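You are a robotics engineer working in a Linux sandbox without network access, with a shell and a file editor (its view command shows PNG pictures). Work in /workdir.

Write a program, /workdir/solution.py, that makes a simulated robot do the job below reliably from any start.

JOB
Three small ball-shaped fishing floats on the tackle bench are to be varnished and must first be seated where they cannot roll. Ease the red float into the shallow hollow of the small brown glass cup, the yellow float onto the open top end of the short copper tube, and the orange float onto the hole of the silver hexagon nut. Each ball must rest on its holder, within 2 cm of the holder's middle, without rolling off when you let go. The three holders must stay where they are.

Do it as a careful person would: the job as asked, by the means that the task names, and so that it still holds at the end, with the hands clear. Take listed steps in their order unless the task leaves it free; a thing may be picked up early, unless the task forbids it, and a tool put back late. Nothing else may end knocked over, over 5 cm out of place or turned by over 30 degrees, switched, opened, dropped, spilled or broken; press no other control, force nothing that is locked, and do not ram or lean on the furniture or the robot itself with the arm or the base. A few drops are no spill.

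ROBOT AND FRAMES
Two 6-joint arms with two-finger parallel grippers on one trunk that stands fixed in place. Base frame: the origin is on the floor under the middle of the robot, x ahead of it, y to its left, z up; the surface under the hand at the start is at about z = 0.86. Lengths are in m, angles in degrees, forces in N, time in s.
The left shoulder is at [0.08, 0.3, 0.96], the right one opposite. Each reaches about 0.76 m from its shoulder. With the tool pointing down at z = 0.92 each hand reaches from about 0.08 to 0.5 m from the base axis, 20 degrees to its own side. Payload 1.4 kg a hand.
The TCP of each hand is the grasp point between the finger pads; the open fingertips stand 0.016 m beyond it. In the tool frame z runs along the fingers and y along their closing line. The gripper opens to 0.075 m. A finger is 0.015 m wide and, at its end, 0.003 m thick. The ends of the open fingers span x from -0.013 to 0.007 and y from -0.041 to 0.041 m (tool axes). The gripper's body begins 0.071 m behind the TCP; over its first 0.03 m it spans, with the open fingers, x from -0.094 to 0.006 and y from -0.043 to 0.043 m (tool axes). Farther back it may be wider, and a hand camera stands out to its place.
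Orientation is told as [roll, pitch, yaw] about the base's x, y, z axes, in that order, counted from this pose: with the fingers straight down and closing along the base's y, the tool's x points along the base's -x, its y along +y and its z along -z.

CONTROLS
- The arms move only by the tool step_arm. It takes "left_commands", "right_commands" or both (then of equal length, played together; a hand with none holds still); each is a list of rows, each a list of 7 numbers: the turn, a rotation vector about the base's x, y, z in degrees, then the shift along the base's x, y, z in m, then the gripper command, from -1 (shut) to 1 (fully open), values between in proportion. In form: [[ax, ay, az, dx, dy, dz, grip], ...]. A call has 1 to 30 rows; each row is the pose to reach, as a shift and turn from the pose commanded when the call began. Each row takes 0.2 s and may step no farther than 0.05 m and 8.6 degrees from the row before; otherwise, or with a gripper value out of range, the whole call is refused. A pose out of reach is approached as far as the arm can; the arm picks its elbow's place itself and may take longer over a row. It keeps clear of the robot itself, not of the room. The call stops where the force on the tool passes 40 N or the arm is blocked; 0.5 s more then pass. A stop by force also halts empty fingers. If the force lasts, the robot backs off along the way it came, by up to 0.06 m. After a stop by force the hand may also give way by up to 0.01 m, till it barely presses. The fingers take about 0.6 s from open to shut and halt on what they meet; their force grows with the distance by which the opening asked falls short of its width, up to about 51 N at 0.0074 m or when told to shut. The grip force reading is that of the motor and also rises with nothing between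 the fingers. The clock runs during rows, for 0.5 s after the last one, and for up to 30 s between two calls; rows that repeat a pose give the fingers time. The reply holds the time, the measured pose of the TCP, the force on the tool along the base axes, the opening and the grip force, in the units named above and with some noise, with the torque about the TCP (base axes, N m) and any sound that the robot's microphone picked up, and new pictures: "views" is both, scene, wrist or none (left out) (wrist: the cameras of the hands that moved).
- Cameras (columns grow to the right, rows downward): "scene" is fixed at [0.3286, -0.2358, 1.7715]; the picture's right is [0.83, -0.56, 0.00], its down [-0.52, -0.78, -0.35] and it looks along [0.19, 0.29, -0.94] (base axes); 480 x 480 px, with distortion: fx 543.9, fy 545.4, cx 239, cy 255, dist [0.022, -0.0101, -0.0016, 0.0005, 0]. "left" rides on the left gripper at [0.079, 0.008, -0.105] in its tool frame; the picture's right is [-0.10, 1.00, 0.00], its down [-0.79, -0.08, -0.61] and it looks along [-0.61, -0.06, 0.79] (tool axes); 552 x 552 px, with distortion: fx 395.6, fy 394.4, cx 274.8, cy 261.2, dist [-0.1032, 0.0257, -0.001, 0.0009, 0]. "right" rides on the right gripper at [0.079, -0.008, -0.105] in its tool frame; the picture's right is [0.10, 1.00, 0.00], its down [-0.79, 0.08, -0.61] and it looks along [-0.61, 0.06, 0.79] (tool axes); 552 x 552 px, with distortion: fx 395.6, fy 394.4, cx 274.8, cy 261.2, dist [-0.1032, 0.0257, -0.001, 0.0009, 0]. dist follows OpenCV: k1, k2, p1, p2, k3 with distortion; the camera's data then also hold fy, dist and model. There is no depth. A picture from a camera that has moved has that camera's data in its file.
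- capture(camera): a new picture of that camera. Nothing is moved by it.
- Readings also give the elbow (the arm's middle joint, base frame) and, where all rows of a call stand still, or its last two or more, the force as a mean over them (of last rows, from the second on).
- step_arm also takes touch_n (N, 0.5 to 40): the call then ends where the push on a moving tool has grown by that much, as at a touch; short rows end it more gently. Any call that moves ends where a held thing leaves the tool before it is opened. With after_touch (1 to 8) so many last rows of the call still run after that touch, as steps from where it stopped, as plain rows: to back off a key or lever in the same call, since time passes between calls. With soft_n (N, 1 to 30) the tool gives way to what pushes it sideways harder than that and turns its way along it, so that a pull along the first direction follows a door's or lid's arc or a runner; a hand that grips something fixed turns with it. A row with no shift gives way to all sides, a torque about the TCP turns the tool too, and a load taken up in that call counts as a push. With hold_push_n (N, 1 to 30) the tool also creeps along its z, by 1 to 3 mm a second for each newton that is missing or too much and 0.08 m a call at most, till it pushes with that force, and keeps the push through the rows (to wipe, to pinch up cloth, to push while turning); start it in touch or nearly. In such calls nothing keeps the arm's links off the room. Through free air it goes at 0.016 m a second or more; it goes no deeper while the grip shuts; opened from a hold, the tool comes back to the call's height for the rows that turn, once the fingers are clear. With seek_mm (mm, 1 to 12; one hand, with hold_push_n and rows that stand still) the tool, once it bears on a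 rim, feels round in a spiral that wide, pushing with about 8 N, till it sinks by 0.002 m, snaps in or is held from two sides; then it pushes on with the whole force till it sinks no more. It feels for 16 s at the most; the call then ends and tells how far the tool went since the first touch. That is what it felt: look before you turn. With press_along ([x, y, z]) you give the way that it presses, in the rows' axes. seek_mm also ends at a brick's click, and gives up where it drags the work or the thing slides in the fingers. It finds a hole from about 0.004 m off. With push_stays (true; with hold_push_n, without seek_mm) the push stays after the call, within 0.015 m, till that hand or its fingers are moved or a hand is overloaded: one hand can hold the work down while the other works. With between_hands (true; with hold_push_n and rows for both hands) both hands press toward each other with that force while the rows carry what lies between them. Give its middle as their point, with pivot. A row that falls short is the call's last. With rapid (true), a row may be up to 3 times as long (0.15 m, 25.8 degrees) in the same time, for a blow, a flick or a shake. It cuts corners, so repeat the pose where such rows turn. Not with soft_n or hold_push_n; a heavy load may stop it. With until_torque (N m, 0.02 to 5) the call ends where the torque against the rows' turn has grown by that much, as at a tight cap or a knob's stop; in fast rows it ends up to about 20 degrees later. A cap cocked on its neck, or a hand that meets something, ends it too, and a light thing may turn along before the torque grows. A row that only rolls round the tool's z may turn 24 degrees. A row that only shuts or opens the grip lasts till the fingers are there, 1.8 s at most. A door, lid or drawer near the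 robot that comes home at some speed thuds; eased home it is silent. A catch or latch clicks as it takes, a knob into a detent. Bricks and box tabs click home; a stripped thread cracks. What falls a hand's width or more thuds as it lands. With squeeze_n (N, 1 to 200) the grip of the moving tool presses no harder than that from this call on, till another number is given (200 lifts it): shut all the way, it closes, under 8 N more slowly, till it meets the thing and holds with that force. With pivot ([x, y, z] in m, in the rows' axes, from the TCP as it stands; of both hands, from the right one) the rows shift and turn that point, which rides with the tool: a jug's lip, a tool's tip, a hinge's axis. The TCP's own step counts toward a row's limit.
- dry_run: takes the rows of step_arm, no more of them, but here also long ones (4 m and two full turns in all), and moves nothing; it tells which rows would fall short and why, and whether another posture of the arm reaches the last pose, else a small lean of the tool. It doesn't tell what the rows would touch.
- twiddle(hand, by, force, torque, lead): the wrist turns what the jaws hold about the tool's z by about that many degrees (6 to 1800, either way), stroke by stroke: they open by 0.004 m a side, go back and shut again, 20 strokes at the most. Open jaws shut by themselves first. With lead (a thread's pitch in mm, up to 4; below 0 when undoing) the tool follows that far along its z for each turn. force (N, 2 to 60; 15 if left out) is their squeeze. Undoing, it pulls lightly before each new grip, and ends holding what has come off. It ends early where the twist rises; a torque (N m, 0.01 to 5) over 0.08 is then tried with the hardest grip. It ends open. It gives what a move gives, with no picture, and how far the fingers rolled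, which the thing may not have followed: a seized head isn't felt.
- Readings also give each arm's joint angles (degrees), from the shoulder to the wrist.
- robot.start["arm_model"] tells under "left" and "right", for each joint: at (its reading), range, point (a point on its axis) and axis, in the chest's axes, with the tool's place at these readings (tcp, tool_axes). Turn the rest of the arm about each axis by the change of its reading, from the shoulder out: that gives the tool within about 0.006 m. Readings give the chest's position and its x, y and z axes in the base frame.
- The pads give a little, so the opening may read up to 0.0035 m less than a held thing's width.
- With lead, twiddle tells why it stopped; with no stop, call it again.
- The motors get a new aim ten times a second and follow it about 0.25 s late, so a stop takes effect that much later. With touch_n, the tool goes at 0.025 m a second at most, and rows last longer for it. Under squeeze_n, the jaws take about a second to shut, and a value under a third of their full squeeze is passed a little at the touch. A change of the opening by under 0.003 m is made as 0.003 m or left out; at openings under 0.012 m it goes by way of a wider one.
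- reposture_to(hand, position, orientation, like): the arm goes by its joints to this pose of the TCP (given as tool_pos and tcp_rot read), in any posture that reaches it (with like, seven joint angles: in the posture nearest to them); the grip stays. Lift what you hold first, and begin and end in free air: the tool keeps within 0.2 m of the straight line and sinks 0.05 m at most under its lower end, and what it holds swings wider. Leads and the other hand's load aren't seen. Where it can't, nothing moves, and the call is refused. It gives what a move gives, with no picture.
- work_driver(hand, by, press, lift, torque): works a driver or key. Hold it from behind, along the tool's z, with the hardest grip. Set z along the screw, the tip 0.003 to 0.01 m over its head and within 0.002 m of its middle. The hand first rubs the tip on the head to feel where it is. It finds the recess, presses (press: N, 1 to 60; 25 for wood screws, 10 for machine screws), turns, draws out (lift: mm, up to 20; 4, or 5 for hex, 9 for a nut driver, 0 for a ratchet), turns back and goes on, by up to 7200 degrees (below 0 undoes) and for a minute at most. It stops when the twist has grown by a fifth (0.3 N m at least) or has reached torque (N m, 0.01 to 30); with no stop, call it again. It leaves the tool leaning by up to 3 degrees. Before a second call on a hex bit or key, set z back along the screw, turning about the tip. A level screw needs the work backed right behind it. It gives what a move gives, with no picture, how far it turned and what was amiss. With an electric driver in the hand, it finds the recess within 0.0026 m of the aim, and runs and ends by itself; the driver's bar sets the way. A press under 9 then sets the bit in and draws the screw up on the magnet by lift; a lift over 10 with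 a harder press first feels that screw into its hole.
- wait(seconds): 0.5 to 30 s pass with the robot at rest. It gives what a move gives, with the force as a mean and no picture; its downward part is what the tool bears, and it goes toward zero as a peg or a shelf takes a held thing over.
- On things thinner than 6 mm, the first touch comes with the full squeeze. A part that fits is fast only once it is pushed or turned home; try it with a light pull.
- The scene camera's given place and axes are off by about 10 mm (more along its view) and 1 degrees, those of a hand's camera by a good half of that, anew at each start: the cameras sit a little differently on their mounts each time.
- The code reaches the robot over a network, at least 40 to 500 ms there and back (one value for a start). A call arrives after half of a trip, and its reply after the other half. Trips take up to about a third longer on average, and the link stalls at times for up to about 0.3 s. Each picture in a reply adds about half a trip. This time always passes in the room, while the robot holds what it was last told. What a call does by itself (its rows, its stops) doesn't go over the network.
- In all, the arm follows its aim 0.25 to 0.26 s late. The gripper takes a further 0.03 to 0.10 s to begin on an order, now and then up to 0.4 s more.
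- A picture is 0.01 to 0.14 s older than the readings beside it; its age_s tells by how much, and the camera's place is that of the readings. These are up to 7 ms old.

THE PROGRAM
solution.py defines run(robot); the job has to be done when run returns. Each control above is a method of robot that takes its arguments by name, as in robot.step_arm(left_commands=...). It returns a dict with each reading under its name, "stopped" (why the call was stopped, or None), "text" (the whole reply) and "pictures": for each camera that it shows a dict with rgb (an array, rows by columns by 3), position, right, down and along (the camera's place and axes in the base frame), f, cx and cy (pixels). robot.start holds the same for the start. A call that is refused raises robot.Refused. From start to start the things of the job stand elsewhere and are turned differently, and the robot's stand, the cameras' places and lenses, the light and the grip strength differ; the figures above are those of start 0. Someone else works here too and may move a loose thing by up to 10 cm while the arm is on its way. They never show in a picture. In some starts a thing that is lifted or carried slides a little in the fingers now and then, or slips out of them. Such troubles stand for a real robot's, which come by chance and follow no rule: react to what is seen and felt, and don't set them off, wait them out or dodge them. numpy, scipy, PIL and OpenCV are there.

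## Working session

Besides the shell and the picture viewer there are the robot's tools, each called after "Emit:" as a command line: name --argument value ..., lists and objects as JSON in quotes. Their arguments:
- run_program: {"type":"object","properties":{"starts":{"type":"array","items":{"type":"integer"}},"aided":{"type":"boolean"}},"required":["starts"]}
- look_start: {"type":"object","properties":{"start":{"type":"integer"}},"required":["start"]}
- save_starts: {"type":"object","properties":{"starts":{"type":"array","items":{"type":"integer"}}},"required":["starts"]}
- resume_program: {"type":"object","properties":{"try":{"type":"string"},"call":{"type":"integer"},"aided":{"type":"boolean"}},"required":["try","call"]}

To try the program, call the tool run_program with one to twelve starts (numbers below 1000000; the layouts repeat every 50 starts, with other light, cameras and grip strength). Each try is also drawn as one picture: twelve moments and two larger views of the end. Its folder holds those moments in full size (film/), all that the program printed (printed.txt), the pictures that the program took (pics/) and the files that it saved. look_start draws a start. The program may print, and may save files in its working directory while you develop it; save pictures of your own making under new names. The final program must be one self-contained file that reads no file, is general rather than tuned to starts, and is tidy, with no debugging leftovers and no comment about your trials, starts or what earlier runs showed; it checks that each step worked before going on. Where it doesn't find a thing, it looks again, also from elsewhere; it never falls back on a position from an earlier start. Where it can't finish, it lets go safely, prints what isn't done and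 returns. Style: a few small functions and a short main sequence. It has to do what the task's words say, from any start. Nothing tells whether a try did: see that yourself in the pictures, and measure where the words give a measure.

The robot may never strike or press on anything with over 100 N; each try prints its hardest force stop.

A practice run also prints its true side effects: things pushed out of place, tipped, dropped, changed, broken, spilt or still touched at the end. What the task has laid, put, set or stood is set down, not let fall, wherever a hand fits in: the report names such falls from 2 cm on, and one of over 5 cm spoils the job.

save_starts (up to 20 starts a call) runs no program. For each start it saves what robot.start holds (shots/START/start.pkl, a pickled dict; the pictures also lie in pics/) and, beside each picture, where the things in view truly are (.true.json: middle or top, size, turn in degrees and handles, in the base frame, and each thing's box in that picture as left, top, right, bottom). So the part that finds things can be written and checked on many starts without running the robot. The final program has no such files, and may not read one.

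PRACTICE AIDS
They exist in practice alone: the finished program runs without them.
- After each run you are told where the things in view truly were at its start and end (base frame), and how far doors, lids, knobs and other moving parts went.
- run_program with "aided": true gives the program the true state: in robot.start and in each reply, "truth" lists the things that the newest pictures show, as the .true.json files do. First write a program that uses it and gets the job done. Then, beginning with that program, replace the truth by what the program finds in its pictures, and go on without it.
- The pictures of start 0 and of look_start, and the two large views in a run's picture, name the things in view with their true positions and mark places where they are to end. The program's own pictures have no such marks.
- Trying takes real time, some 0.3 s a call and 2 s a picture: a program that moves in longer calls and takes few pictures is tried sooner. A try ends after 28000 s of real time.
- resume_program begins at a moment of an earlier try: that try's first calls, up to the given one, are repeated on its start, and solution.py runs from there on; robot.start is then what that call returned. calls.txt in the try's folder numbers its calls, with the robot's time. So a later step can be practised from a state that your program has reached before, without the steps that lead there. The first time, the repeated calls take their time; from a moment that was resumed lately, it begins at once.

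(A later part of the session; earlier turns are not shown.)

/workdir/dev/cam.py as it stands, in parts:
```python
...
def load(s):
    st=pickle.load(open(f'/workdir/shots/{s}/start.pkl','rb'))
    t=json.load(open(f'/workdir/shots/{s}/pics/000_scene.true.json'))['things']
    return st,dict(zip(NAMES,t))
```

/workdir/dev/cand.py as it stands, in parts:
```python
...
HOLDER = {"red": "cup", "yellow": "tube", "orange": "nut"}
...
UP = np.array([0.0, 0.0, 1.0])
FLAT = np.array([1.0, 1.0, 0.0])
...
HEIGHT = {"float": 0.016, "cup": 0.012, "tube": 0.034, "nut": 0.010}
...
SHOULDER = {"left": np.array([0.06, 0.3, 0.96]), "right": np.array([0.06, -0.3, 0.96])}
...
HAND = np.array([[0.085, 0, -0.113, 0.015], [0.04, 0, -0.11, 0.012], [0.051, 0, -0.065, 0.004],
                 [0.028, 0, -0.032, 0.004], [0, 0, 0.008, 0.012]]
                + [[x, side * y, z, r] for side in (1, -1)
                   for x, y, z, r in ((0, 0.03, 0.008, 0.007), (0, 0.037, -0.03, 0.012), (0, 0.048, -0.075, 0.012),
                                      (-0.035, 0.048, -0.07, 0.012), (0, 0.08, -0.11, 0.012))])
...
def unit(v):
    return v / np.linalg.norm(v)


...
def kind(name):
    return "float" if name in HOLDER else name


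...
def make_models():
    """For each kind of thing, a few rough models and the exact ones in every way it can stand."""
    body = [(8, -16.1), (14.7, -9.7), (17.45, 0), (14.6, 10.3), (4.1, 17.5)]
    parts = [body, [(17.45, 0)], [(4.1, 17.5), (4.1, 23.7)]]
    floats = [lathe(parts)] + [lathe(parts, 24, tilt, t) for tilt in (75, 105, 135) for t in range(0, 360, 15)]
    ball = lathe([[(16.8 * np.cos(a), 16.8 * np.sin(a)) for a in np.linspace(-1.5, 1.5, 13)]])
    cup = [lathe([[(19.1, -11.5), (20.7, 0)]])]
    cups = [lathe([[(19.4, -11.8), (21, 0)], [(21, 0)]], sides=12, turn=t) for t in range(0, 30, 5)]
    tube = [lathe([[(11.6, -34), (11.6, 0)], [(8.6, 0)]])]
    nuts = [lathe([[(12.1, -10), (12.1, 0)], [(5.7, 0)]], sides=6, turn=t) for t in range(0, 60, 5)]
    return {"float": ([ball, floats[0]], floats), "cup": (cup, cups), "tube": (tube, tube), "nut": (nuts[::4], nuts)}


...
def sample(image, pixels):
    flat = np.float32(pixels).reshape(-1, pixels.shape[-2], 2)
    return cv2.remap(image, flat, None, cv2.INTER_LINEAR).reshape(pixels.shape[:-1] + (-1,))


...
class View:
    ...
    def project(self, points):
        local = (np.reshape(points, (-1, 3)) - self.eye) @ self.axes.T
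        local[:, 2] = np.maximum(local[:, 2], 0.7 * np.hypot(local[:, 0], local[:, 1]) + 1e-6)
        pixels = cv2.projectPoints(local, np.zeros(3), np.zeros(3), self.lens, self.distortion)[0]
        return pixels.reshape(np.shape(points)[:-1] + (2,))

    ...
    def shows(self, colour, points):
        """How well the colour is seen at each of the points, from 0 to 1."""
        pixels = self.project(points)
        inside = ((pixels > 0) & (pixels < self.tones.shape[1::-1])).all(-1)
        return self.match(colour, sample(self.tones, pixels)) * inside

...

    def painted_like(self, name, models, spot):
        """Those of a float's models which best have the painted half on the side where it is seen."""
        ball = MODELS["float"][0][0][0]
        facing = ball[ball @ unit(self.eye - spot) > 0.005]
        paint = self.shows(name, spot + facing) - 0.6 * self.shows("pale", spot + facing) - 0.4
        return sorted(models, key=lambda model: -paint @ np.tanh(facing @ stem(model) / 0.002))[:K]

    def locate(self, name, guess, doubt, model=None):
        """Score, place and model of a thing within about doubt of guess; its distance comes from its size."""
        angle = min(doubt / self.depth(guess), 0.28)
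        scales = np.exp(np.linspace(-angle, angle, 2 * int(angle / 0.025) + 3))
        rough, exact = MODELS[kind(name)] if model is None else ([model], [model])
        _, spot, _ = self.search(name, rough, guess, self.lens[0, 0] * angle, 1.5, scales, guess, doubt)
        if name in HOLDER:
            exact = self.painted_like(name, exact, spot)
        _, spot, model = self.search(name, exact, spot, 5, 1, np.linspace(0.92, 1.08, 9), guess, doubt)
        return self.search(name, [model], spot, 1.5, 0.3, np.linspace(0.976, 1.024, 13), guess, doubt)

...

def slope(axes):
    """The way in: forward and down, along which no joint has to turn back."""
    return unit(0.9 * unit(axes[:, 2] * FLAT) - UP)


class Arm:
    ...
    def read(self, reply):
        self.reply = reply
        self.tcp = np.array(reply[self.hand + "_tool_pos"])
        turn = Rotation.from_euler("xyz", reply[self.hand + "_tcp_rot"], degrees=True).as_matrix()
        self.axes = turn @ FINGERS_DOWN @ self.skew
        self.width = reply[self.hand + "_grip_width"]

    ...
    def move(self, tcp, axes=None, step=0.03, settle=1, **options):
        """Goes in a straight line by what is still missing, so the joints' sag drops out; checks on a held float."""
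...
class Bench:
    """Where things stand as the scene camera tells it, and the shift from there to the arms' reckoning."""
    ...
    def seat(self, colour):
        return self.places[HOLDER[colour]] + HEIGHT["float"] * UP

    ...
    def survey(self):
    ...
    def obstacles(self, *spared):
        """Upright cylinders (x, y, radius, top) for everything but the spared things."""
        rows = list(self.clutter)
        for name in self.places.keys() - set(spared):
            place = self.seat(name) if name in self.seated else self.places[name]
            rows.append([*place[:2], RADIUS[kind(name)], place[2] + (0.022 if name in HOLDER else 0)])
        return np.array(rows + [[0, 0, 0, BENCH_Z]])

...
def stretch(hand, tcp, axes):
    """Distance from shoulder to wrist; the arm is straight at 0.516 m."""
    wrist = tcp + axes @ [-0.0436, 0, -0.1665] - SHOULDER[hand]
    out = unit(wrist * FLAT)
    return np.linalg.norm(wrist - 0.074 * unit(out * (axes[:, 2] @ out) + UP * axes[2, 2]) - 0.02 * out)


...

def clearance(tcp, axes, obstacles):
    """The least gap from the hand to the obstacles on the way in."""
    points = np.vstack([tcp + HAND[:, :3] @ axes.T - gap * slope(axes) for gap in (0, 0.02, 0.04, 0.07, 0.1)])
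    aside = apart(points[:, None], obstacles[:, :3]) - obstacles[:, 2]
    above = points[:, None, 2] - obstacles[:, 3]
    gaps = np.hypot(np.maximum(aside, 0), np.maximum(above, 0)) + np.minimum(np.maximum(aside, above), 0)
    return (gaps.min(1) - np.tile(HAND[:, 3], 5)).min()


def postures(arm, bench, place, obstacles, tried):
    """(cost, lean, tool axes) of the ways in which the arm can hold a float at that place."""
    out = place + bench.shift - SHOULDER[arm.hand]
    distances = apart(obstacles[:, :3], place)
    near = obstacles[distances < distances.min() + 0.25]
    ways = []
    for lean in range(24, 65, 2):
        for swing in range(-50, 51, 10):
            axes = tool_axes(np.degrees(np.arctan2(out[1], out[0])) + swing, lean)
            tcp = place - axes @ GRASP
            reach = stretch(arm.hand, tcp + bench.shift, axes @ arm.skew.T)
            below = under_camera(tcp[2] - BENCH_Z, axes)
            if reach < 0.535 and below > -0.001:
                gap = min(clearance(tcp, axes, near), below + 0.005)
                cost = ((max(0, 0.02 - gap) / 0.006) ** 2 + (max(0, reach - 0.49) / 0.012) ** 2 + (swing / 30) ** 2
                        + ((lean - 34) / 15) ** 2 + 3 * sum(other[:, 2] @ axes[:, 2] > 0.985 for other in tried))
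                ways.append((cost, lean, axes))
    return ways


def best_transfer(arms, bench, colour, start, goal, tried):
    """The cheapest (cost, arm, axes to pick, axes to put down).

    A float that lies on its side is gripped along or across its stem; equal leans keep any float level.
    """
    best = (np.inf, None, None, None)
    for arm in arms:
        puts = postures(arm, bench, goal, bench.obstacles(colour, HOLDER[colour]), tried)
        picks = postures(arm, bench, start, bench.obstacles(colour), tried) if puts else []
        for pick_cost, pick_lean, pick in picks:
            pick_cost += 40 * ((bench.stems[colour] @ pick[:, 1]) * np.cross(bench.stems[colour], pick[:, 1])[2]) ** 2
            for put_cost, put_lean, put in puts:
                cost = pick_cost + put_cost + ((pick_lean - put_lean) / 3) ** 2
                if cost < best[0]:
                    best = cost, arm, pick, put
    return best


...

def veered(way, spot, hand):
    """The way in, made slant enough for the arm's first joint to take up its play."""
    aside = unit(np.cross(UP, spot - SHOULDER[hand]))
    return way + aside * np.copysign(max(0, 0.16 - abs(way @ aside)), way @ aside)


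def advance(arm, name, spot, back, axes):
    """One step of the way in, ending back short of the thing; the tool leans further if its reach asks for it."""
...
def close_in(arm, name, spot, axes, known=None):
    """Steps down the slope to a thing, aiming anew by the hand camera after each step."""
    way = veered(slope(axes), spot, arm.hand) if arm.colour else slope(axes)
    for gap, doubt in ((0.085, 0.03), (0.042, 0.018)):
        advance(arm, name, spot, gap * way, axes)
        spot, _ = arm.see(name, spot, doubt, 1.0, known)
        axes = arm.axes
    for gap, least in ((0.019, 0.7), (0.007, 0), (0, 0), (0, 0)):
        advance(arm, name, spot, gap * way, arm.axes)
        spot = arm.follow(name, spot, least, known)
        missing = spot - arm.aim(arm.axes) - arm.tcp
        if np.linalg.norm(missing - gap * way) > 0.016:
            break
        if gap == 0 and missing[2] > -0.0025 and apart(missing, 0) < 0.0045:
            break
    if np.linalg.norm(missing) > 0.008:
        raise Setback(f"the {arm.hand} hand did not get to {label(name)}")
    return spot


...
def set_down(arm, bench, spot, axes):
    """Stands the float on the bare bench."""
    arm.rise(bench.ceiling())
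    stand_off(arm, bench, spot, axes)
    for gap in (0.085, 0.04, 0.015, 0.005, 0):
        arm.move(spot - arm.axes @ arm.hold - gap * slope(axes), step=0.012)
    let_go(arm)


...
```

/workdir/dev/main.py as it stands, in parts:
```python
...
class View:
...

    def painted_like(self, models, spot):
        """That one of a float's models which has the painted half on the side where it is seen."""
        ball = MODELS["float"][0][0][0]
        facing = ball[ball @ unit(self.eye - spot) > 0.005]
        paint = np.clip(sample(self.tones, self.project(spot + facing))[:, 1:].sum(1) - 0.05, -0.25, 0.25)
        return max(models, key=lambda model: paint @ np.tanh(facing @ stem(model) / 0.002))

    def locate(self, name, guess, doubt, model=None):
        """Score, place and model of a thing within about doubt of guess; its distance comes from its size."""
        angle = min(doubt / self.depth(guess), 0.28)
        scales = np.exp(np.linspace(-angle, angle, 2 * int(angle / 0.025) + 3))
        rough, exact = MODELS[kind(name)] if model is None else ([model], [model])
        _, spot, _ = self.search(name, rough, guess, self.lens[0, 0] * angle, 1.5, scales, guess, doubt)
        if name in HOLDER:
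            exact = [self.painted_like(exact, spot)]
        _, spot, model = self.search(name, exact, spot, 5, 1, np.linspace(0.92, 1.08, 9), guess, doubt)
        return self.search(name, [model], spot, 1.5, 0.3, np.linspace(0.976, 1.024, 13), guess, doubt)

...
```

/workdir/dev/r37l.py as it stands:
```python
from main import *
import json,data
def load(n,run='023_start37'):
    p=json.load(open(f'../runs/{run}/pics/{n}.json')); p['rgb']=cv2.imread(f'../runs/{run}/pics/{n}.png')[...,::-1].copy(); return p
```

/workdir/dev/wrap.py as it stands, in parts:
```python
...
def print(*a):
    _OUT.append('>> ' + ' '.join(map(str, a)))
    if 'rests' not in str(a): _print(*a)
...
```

View /workdir/dev/v.png

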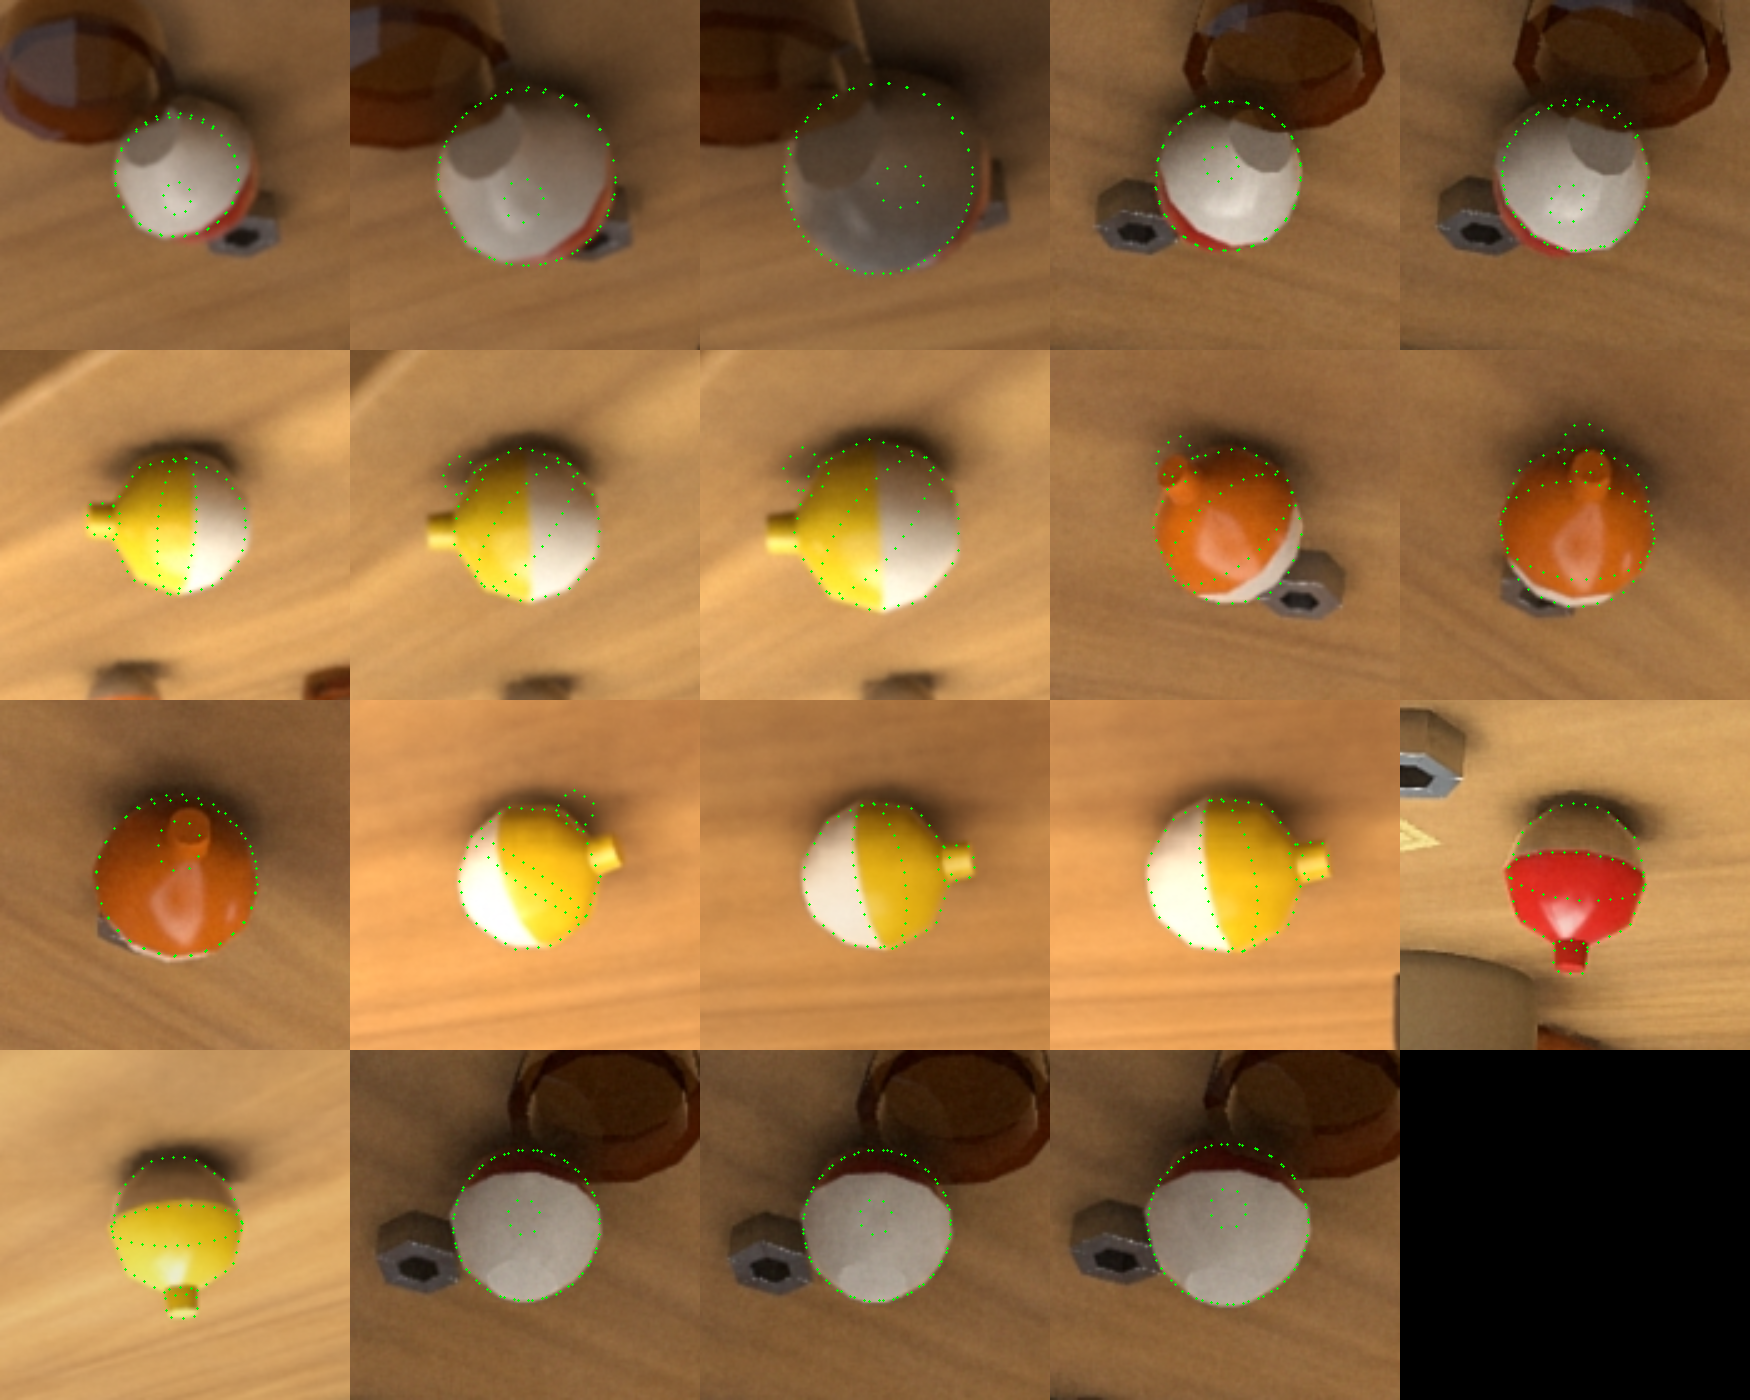

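```bash
cd /workdir/dev && export OMP_NUM_THREADS=1 OPENBLAS_NUM_THREADS=1 && python - <<'EOF'
s=open('cand.py').read()
s=s.replace('''        paint = self.shows(name, spot + facing) - 0.6 * self.shows("pale", spot + facing) - 0.4
''','''        paint = np.clip(sample(self.tones, self.project(spot + facing))[:, 1:].sum(1) - 0.05, -0.25, 0.25)
''').replace('def painted_like(self, name, models, spot)','def painted_like(self, models, spot)').replace('self.painted_like(name, exact, spot)','self.painted_like(exact, spot)').replace('K = 6','K = 9').replace('(75, 105, 135)','(75, 90, 105)')
open('cand.py','w').write(s)
EOF
python ly.py
```

```text
098_left red 1.36 [ 0.564 -0.046  0.874] [ 0. -0. -1.] | 1.74 [ 0.574 -0.053  0.865] [ 0.84 -0.48 -0.26]
101_left red 1.21 [ 0.546 -0.036  0.885] [ 0. -0. -1.] | 1.63 [ 0.545 -0.035  0.886] [ 0.84 -0.48 -0.26]
102_left red 1.40 [ 0.574 -0.051  0.877] [ 0.87 -0.5   0.  ] | 1.40 [ 0.574 -0.051  0.877] [ 0.87 -0.5   0.  ]
109_right red 1.19 [ 0.542 -0.032  0.863] [ 0. -0. -1.] | 1.59 [ 0.551 -0.027  0.857] [ 0.93  0.25 -0.26]
110_right red 1.20 [ 0.54  -0.034  0.868] [ 0. -0. -1.] | 1.64 [ 0.548 -0.03   0.861] [ 0.93  0.25 -0.26]
013_start3:45 yellow 1.32 [ 0.455 -0.009  0.88 ] [-0.71 -0.71  0.  ] | 1.40 [ 0.464 -0.019  0.876] [-0.87 -0.5   0.  ]
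013_start3:46 yellow 1.56 [ 0.456 -0.005  0.883] [-0.71 -0.71  0.  ] | 1.56 [ 0.456 -0.005  0.883] [-0.71 -0.71  0.  ]
013_start3:47 yellow 1.46 [ 0.455 -0.006  0.882] [-0.71 -0.71  0.  ] | 1.46 [ 0.455 -0.006  0.882] [-0.71 -0.71  0.  ]
014_start10:75 orange 1.72 [ 0.454 -0.197  0.856] [-0.71 -0.71  0.  ] | 1.72 [ 0.454 -0.197  0.856] [-0.71 -0.71  0.  ]
014_start10:76 orange 1.79 [ 0.447 -0.2    0.86 ] [-0.71 -0.71  0.  ] | 1.82 [ 0.447 -0.2    0.858] [-0.68 -0.68  0.26]
014_start10:77 orange 1.37 [ 0.451 -0.199  0.859] [-0. -0.  1.] | 1.96 [ 0.451 -0.199  0.859] [-0.68 -0.68  0.26]
014_start18:41 yellow 1.56 [0.521 0.031 0.867] [0. 1. 0.] | 1.91 [0.521 0.031 0.867] [-0.26  0.97  0.  ]
014_start18:42 yellow 1.63 [0.522 0.032 0.865] [0. 1. 0.] | 1.92 [0.523 0.033 0.865] [-0.26  0.97  0.  ]
014_start18:43 yellow 1.69 [0.522 0.033 0.866] [0. 1. 0.] | 1.89 [0.524 0.034 0.865] [-0.26  0.97  0.  ]
016_start17:6 red 1.53 [ 0.563 -0.219  0.879] [-0.87  0.5   0.  ] | 1.83 [ 0.557 -0.215  0.88 ] [-0. -0.  1.]
016_start17:28 yellow 1.35 [ 0.483 -0.041  0.896] [-0.71  0.71  0.  ] | 1.47 [ 0.478 -0.037  0.897] [-0.84  0.48  0.26]
024_start37:97 red 1.84 [ 0.548 -0.028  0.872] [ 0. -0. -1.] | 1.86 [ 0.562 -0.02   0.863] [ 0.84  0.48 -0.26]
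024_start37:98 red 1.84 [ 0.548 -0.028  0.874] [ 0. -0. -1.] | 1.84 [ 0.551 -0.027  0.872] [ 0.84  0.48 -0.26]
024_start37:99 red 1.72 [ 0.547 -0.029  0.874] [ 0. -0. -1.] | 1.80 [ 0.55  -0.028  0.873] [ 0.68  0.68 -0.26]
```

View /workdir/dev/v.png

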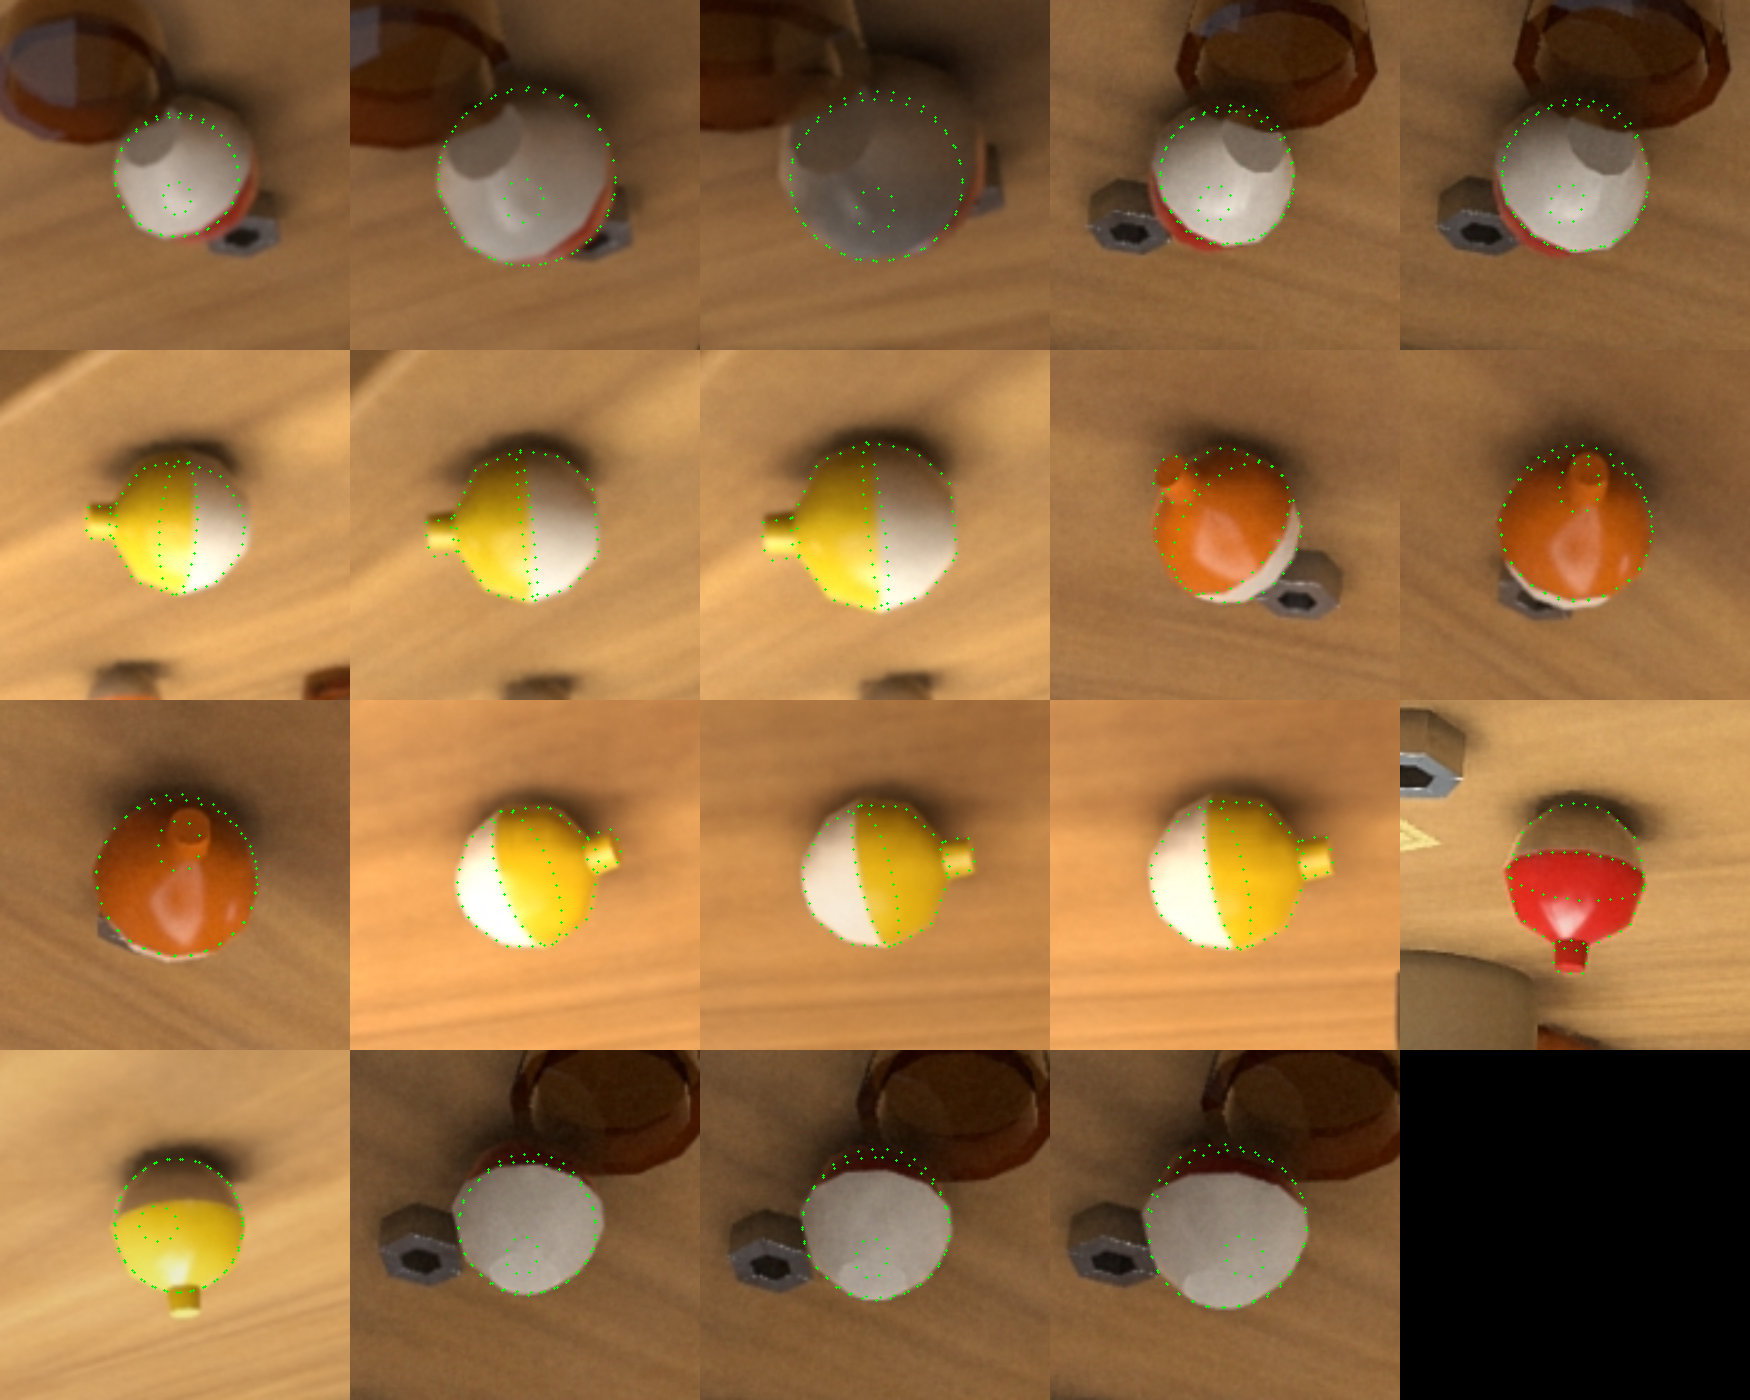

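```bash
cd /workdir/dev && export OMP_NUM_THREADS=1 OPENBLAS_NUM_THREADS=1 && python - <<'EOF'
s=open('cand.py').read()
s=s.replace('\nK = 9','')
s=s.replace('''        """Those of a float's models which best have the painted half on the side where it is seen."""''','''        """Those of a float's models which come nearest to having the painted half where it is seen."""''')
s=s.replace('[:K]','[:9]')
s=s.replace('''            exact = self.painted_like(exact, spot)''','''            exact = exact[:1] + self.painted_like(exact[1:], spot)''')
open('cand.py','w').write(s)
EOF
python ly.py | cut -d'|' -f2 | paste -sd' ' | fold -w 200; cat cam.py | head -40; python - <<'EOF'
import cam,numpy as np,itertools
for s in range(40):
    T=cam.load(s)[1]; P={n:np.array(T[n]['centre'])[:2] for n in T if n in('red','yellow','orange','cup','tube','nut')}
    d=sorted((round(float(np.linalg.norm(P[a]-P[b])),3),a,b) for a,b in itertools.combinations(P,2))
    print(s,d[:2])
EOF
```

```text
 1.74 [ 0.574 -0.053  0.865] [ 0.84 -0.48 -0.26]  1.63 [ 0.545 -0.035  0.886] [ 0.84 -0.48 -0.26]  1.40 [ 0.574 -0.051  0.877] [ 0.87 -0.5   0.  ]  1.59 [ 0.551 -0.027  0.857] [ 0.93  0.25 -0.26]  1.6
4 [ 0.548 -0.03   0.861] [ 0.93  0.25 -0.26]  1.40 [ 0.464 -0.019  0.876] [-0.87 -0.5   0.  ]  1.56 [ 0.456 -0.005  0.883] [-0.71 -0.71  0.  ]  1.46 [ 0.455 -0.006  0.882] [-0.71 -0.71  0.  ]  1.72 [ 
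0.454 -0.197  0.856] [-0.71 -0.71  0.  ]  1.82 [ 0.447 -0.2    0.858] [-0.68 -0.68  0.26]  1.96 [ 0.451 -0.199  0.859] [-0.68 -0.68  0.26]  1.91 [0.521 0.031 0.867] [-0.26  0.97  0.  ]  1.92 [0.523 0.
033 0.865] [-0.26  0.97  0.  ]  1.89 [0.524 0.034 0.865] [-0.26  0.97  0.  ]  1.83 [ 0.557 -0.215  0.88 ] [-0. -0.  1.]  1.48 [ 0.478 -0.036  0.898] [-0. -0.  1.]  1.86 [ 0.562 -0.02   0.863] [ 0.84  
0.48 -0.26]  1.84 [ 0.551 -0.027  0.872] [ 0.84  0.48 -0.26]  1.80 [ 0.55  -0.028  0.873] [ 0.68  0.68 -0.26]
import numpy as np, cv2, pickle, json
BENCH_Z=.86
def project(pic,pts):
    d=np.asarray(pts,float)-pic['position']
    z=np.maximum(d@pic['along'],1e-3); x=d@pic['right']/z; y=d@pic['down']/z
    k1,k2,p1,p2,_=pic['dist']; r2=np.minimum(x*x+y*y,2.0); g=1+k1*r2+k2*r2*r2
    u=x*g+2*p1*x*y+p2*(r2+2*x*x); v=y*g+p1*(r2+2*y*y)+2*p2*x*y
    return np.stack([u*pic['f']+pic['cx'],v*pic['fy']+pic['cy']],-1)
def ray(pic,uv):
    K=np.array([[pic['f'],0,pic['cx']],[0,pic['fy'],pic['cy']],[0,0,1]])
    n=cv2.undistortPoints(np.asarray(uv,float).reshape(-1,1,2),K,np.asarray(pic['dist'],float))[:,0]
    d=n[:,:1]*pic['right']+n[:,1:]*pic['down']+pic['along']
    return (d/np.linalg.norm(d,axis=1,keepdims=True)).reshape(np.shape(uv)[:-1]+(3,))
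def sample(img,uv):
    uv=np.asarray(uv,np.float32)
    return cv2.remap(img,uv[...,0],uv[...,1],cv2.INTER_LINEAR,borderMode=cv2.BORDER_REPLICATE)
NAMES=['yellow','tube','red','cup','orange','nut']
def load(s):
    st=pickle.load(open(f'/workdir/shots/{s}/start.pkl','rb'))
    t=json.load(open(f'/workdir/shots/{s}/pics/000_scene.true.json'))['things']
    return st,dict(zip(NAMES,t))
0 [(0.065, 'yellow', 'red'), (0.088, 'yellow', 'cup')]
1 [(0.078, 'yellow', 'red'), (0.102, 'yellow', 'cup')]
2 [(0.105, 'yellow', 'red'), (0.107, 'red', 'cup')]
3 [(0.091, 'cup', 'nut'), (0.105, 'cup', 'orange')]
4 [(0.058, 'yellow', 'orange'), (0.061, 'red', 'nut')]
5 [(0.108, 'red', 'orange'), (0.125, 'yellow', 'orange')]
6 [(0.078, 'red', 'cup'), (0.095, 'red', 'orange')]
7 [(0.096, 'tube', 'cup'), (0.108, 'yellow', 'cup')]
8 [(0.094, 'yellow', 'cup'), (0.106, 'red', 'orange')]
9 [(0.072, 'red', 'nut'), (0.075, 'red', 'orange')]
10 [(0.068, 'red', 'nut'), (0.107, 'orange', 'nut')]
11 [(0.064, 'yellow', 'tube'), (0.115, 'yellow', 'red')]
12 [(0.085, 'yellow', 'red'), (0.095, 'tube', 'cup')]
13 [(0.098, 'red', 'nut'), (0.112, 'tube', 'cup')]
14 [(0.094, 'yellow', 'red'), (0.099, 'tube', 'cup')]
15 [(0.058, 'orange', 'nut'), (0.099, 'yellow', 'cup')]
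16 [(0.093, 'red', 'orange'), (0.116, 'cup', 'nut')]
17 [(0.052, 'red', 'nut'), (0.097, 'orange', 'nut')]
18 [(0.063, 'cup', 'nut'), (0.099, 'yellow', 'orange')]
19 [(0.065, 'yellow', 'orange'), (0.1, 'red', 'nut')]
20 [(0.069, 'yellow', 'cup'), (0.094, 'yellow', 'red')]
21 [(0.062, 'red', 'nut'), (0.063, 'red', 'cup')]
22 [(0.114, 'yellow', 'cup'), (0.129, 'red', 'orange')]
23 [(0.122, 'yellow', 'red'), (0.163, 'cup', 'nut')]
24 [(0.062, 'red', 'orange'), (0.087, 'yellow', 'red')]
25 [(0.085, 'red', 'orange'), (0.102, 'red', 'cup')]
26 [(0.088, 'red', 'orange'), (0.144, 'cup', 'nut')]
27 [(0.109, 'tube', 'cup'), (0.123, 'yellow', 'red')]
28 [(0.057, 'yellow', 'red'), (0.107, 'orange', 'nut')]
29 [(0.081, 'red', 'cup'), (0.169, 'yellow', 'cup')]
30 [(0.074, 'red', 'orange'), (0.105, 'yellow', 'orange')]
31 [(0.088, 'red', 'orange'), (0.106, 'yellow', 'red')]
32 [(0.078, 'tube', 'cup'), (0.086, 'yellow', 'cup')]
33 [(0.082, 'orange', 'nut'), (0.12, 'red', 'cup')]
34 [(0.058, 'yellow', 'red'), (0.097, 'cup', 'nut')]
35 [(0.082, 'cup', 'nut'), (0.093, 'yellow', 'red')]
36 [(0.101, 'red', 'nut'), (0.105, 'yellow', 'orange')]
37 [(0.068, 'cup', 'nut'), (0.097, 'yellow', 'red')]
38 [(0.067, 'cup', 'orange'), (0.068, 'yellow', 'red')]
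39 [(0.095, 'yellow', 'red'), (0.102, 'tube', 'red')]
```

```bash
cd /workdir/dev && export OMP_NUM_THREADS=1 OPENBLAS_NUM_THREADS=1 && python - <<'EOF'
s=open('cand.py').read()
def rep(a,b):
    global s
    assert s.count(a)==1,(s.count(a),a); s=s.replace(a,b)
rep('''def slope(axes):
    """The way in: forward and down, along which no joint has to turn back."""
    return unit(0.9 * unit(axes[:, 2] * FLAT) - UP)
''','''def way_in(hand, spot, axes, laden):
    """Forward and down, so no joint has to turn back; with a float also slant, so the first takes up its play."""
    way = unit(0.9 * unit(axes[:, 2] * FLAT) - UP)
    aside = unit(np.cross(UP, spot - SHOULDER[hand]))
    return way + aside * np.copysign(max(0, 0.16 * laden - abs(way @ aside)), way @ aside)
''')
rep('''def veered(way, spot, hand):
    """The way in, made slant enough for the arm's first joint to take up its play."""
    aside = unit(np.cross(UP, spot - SHOULDER[hand]))
    return way + aside * np.copysign(max(0, 0.16 - abs(way @ aside)), way @ aside)


''','')
rep('''    way = veered(slope(axes), spot, arm.hand) if arm.colour else slope(axes)
''','''    way = way_in(arm.hand, spot, axes, laden=bool(arm.colour))
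''')
rep('''    for gap in (0.085, 0.04, 0.015, 0.005, 0):
        arm.move(spot - arm.axes @ arm.hold - gap * slope(axes), step=0.012)''','''    way = way_in(arm.hand, spot, axes, laden=False)
    for gap in (0.085, 0.04, 0.015, 0.005, 0):
        arm.move(spot - arm.axes @ arm.hold - gap * way, step=0.012)''')
rep('''def clearance(tcp, axes, obstacles):
    """The least gap from the hand to the obstacles on the way in."""
    points = np.vstack([tcp + HAND[:, :3] @ axes.T - gap * slope(axes) for gap in (0, 0.02, 0.04, 0.07, 0.1)])
''','''def clearance(tcp, axes, way, obstacles):
    """The least gap from the hand to the obstacles on its way in, below which it may dip between two steps."""
    path = [tcp - back * way - min(0.3 * back, 0.012) * UP for back in (0, 0.02, 0.04, 0.06, 0.085)]
    points = np.vstack([point + HAND[:, :3] @ axes.T for point in path])
''')
rep('np.tile(HAND[:, 3], 5)','np.tile(HAND[:, 3], len(path))')
rep('[0, 0, 0.008, 0.012]]','[0, 0, 0.008, 0.017]]')
rep('def postures(arm, bench, place, obstacles, tried):','def postures(arm, bench, place, obstacles, tried, laden):')
rep('range(-50, 51, 10)','range(-55, 56, 10)')
rep('''                gap = min(clearance(tcp, axes, near), below + 0.005)
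''','''                way = way_in(arm.hand, place + bench.shift, axes, laden)
                gap = min(clearance(tcp, axes, way, near), below + 0.005)
''')
rep('bench.obstacles(colour, HOLDER[colour]), tried)','bench.obstacles(colour, HOLDER[colour]), tried, laden=True)')
rep('bench.obstacles(colour), tried) if puts','bench.obstacles(colour), tried, laden=False) if puts')
open('cand.py','w').write(s)
EOF
cat > pl2.py <<'EOF'
import main,cand,pickle,glob,data,sys,cam,cv2,numpy as np,os
from multiprocessing import Pool
class R:
    def __init__(s,p): s.p=p
    def capture(s,camera): return {'pictures':{'scene':s.p}}
class A:
    def __init__(s,h): s.hand=h; s.skew=np.eye(3)
def hl(R): return np.degrees(np.arctan2(R[1,2],R[0,2])),np.degrees(np.arccos(-R[2,2]))
def surveyed(s):
    f=f'cache_{s}.pkl'
    if not os.path.exists(f):
        st,T=cam.load(s); b=main.Bench(R(st['pictures']['scene'])); b.survey()
        tr={n:np.r_[T[n]['centre'][:2],main.BENCH_Z+main.HEIGHT[main.kind(n)]] for n in T}
        E=np.median([tr[n][:2]-b.places[n][:2] for n in b.places],0)
        cl=b.clutter.copy(); cl[:,:2]+=E
        pickle.dump((tr,cl),open(f,'wb'))
    return pickle.load(open(f,'rb'))
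def one(s):
    cv2.setNumThreads(1)
    tr,cl=surveyed(s); res=[]
    cl=cl[(cl[:,0]>.45)|(abs(cl[:,1])<.2)]
    for M in (main,cand):
        b=M.Bench(None); b.places={k:v.copy() for k,v in tr.items()}; b.clutter=cl; arms=[A('left'),A('right')]; out=[]
        for c in M.HOLDER:
            cost,arm,pick,put=M.best_transfer(arms,b,c,b.places[c],b.seat(c),[])
            if arm is None: out.append((cost,'none',0,0)); continue
            g=[]
            for place,ax,laden,sp in ((b.places[c],pick,False,(c,)),(b.seat(c),put,True,(c,M.HOLDER[c]))):
                g.append(cand.clearance(place-ax@M.GRASP,ax,cand.way_in(arm.hand,place,ax,laden),b.obstacles(*sp)[len(cl):])*1000)
            az=lambda p:np.degrees(np.arctan2(*(p-M.SHOULDER[arm.hand])[1::-1]))
            out.append((cost,'%s %4.1f sw%3.0f/%3.0f l%2.0f r%.3f g%3.0f/%3.0f'%(arm.hand[0],cost,hl(pick)[0]-az(b.places[c]),hl(put)[0]-az(b.seat(c)),hl(put)[1],M.stretch(arm.hand,b.seat(c)-put@M.GRASP,put),*np.minimum(g,99)),*g))
            b.seated.add(c); b.places[c]=b.seat(c)
        res.append(out)
    return s,res
if __name__=='__main__':
    out=Pool(2).map(one,range(40))
    for s,(a,b) in out:
        for c,x,y in zip(main.HOLDER,a,b):
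            if min(x[2:]+y[2:])<16 or y[0]>8: print('%2d %-6s'%(s,c),x[1],' | ',y[1])
    for j in (0,1): print(np.sort([g for s,r in out for x in r[j] for g in x[2:]])[:20].round())
EOF
time python pl2.py
```

```text
 0 orange r  8.4 sw-50/  0 l34 r0.474 g 99/ 99  |  r 11.9 sw-35/ -5 l30 r0.492 g 99/ 99
 4 red    l 22.1 sw 10/  0 l40 r0.493 g  2/ 41  |  l 31.9 sw 15/ -5 l40 r0.494 g  2/ 49
 4 yellow l  8.2 sw 10/  0 l34 r0.430 g -1/ 82  |  l 10.4 sw-55/ -5 l34 r0.430 g  4/ 80
 5 yellow l  5.7 sw  0/ 50 l34 r0.359 g 91/ 99  |  l  8.8 sw -5/ 45 l34 r0.352 g 91/ 99
 7 orange r 22.0 sw  0/-50 l54 r0.415 g 99/ 99  |  r 16.5 sw -5/-55 l52 r0.434 g 99/ 99
 8 yellow l 66.3 sw 10/ 50 l32 r0.428 g 12/ 99  |  l 71.8 sw 25/ 55 l38 r0.421 g 11/ 99
 8 orange r 68.0 sw-10/-10 l28 r0.423 g 46/ 99  |  r 69.2 sw-15/-25 l30 r0.421 g 44/ 99
 9 red    r  7.9 sw-40/  0 l48 r0.495 g 16/ 13  |  r 11.7 sw-45/ -5 l48 r0.496 g 19/ 18
13 yellow l 18.6 sw  0/ 10 l54 r0.509 g 99/ 37  |  l 21.1 sw -5/  5 l54 r0.507 g 99/ 37
14 yellow l  9.0 sw 10/ 10 l48 r0.498 g 83/ 32  |  l 17.4 sw 15/  5 l48 r0.496 g 84/ 26
16 red    r  9.8 sw-10/  0 l54 r0.517 g 25/ 31  |  r 10.0 sw -5/ -5 l56 r0.510 g 22/ 21
16 orange l  9.2 sw-30/  0 l54 r0.453 g 87/ 76  |  l 11.7 sw-25/ -5 l52 r0.462 g 92/ 73
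17 red    r 11.2 sw-50/ 20 l54 r0.482 g 10/ 25  |  r 10.1 sw-55/-25 l52 r0.495 g 10/ 27
17 orange l 24.1 sw -0/-30 l58 r0.516 g 65/ 99  |  l 23.8 sw  5/-25 l56 r0.515 g 67/ 99
18 red    r  8.7 sw-20/ -0 l52 r0.492 g 28/ 23  |  r  4.5 sw-25/ -5 l50 r0.500 g 16/ 22
18 orange r  5.8 sw  0/-10 l46 r0.502 g 99/  9  |  r  4.9 sw -5/ -5 l48 r0.492 g 99/  9
19 yellow l 67.0 sw  0/-20 l26 r0.437 g 30/ 99  |  l 66.7 sw -5/ 45 l42 r0.406 g 31/ 95
20 red    l  1.2 sw  0/ 30 l32 r0.484 g 42/ 10  |  r  1.3 sw -5/ 15 l34 r0.483 g 60/ 14
20 orange l 61.1 sw  0/-10 l58 r0.530 g 99/ 94  |  r 55.3 sw -5/-55 l52 r0.404 g 99/ 99
21 red    r  1.0 sw 30/ -0 l36 r0.487 g 16/ 54  |  r  1.1 sw 15/ -5 l34 r0.496 g 15/ 57
22 yellow l 62.8 sw 10/ 10 l28 r0.397 g 75/ 99  |  l 64.2 sw 15/ 45 l30 r0.413 g 78/ 99
22 orange r 28.0 sw-10/-10 l58 r0.519 g 99/ 99  |  r 28.0 sw-15/-15 l58 r0.522 g 99/ 94
23 red    l 14.0 sw-20/  0 l56 r0.520 g 20/ 72  |  l 14.6 sw-25/ -5 l56 r0.521 g 28/ 92
23 orange r 54.9 sw-40/-20 l50 r0.499 g 99/ 98  |  r 52.8 sw-55/-25 l52 r0.497 g 99/ 89
24 red    l  1.2 sw-10/  0 l42 r0.498 g 13/ 51  |  l  2.5 sw -5/ -5 l42 r0.499 g 14/ 68
24 orange r 21.8 sw-50/-50 l50 r0.491 g 99/ 99  |  r 20.3 sw-55/-55 l52 r0.499 g 99/ 99
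26 red    r  7.2 sw-10/ 10 l54 r0.505 g 14/ 43  |  r  7.6 sw-15/  5 l54 r0.503 g 17/ 32
27 yellow l 20.8 sw -0/ 20 l34 r0.497 g 99/ 55  |  l 28.1 sw -5/ 55 l48 r0.503 g 99/ 41
28 red    l 19.2 sw-40/  0 l52 r0.508 g  2/ 75  |  l 19.8 sw-35/ -5 l52 r0.509 g -2/ 91
28 yellow r 43.1 sw  0/ 10 l62 r0.531 g 99/ 99  |  l 35.1 sw -5/ 55 l58 r0.433 g 99/ 99
28 orange r 22.0 sw-40/-50 l56 r0.379 g 74/ 99  |  r 21.3 sw-25/-55 l52 r0.403 g 78/ 99
29 yellow l 62.9 sw -0/  0 l34 r0.327 g 99/ 99  |  l 76.9 sw -5/ -5 l34 r0.328 g 99/ 99
32 orange l 33.9 sw  0/-20 l58 r0.528 g 62/ 99  |  r 31.8 sw-25/-55 l42 r0.415 g 62/ 99
34 red    r  9.5 sw  0/ 10 l50 r0.499 g 24/ 43  |  r 14.0 sw -5/  5 l50 r0.497 g 24/ 39
35 red    r  7.6 sw-10/  0 l48 r0.492 g 16/ 25  |  r 12.4 sw -5/  5 l48 r0.492 g 18/ 25
36 red    l  5.8 sw-10/ 10 l46 r0.494 g 17/ 48  |  l  9.8 sw -5/  5 l46 r0.492 g 16/ 37
37 orange r  6.0 sw-50/  0 l34 r0.493 g 72/ -1  |  r 11.1 sw-45/  5 l38 r0.476 g 72/  3
38 red    r  5.7 sw  0/ 10 l36 r0.497 g  4/  8  |  r 10.1 sw -5/  5 l38 r0.487 g  4/ 10
38 yellow l 18.3 sw  0/ 50 l54 r0.448 g 99/ 99  |  l  9.5 sw -5/ 55 l52 r0.468 g 99/ 99
[-1. -1.  2.  2.  4.  8.  9. 10. 10. 12. 13. 13. 14. 16. 16. 16. 17. 17.
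 17. 18.]
[-2.  2.  3.  4.  4.  9. 10. 10. 11. 14. 14. 15. 16. 16. 17. 18. 18. 18.
 18. 19.]
real	2m20.869s
user	4m28.734s
sys	0m0.961s
```

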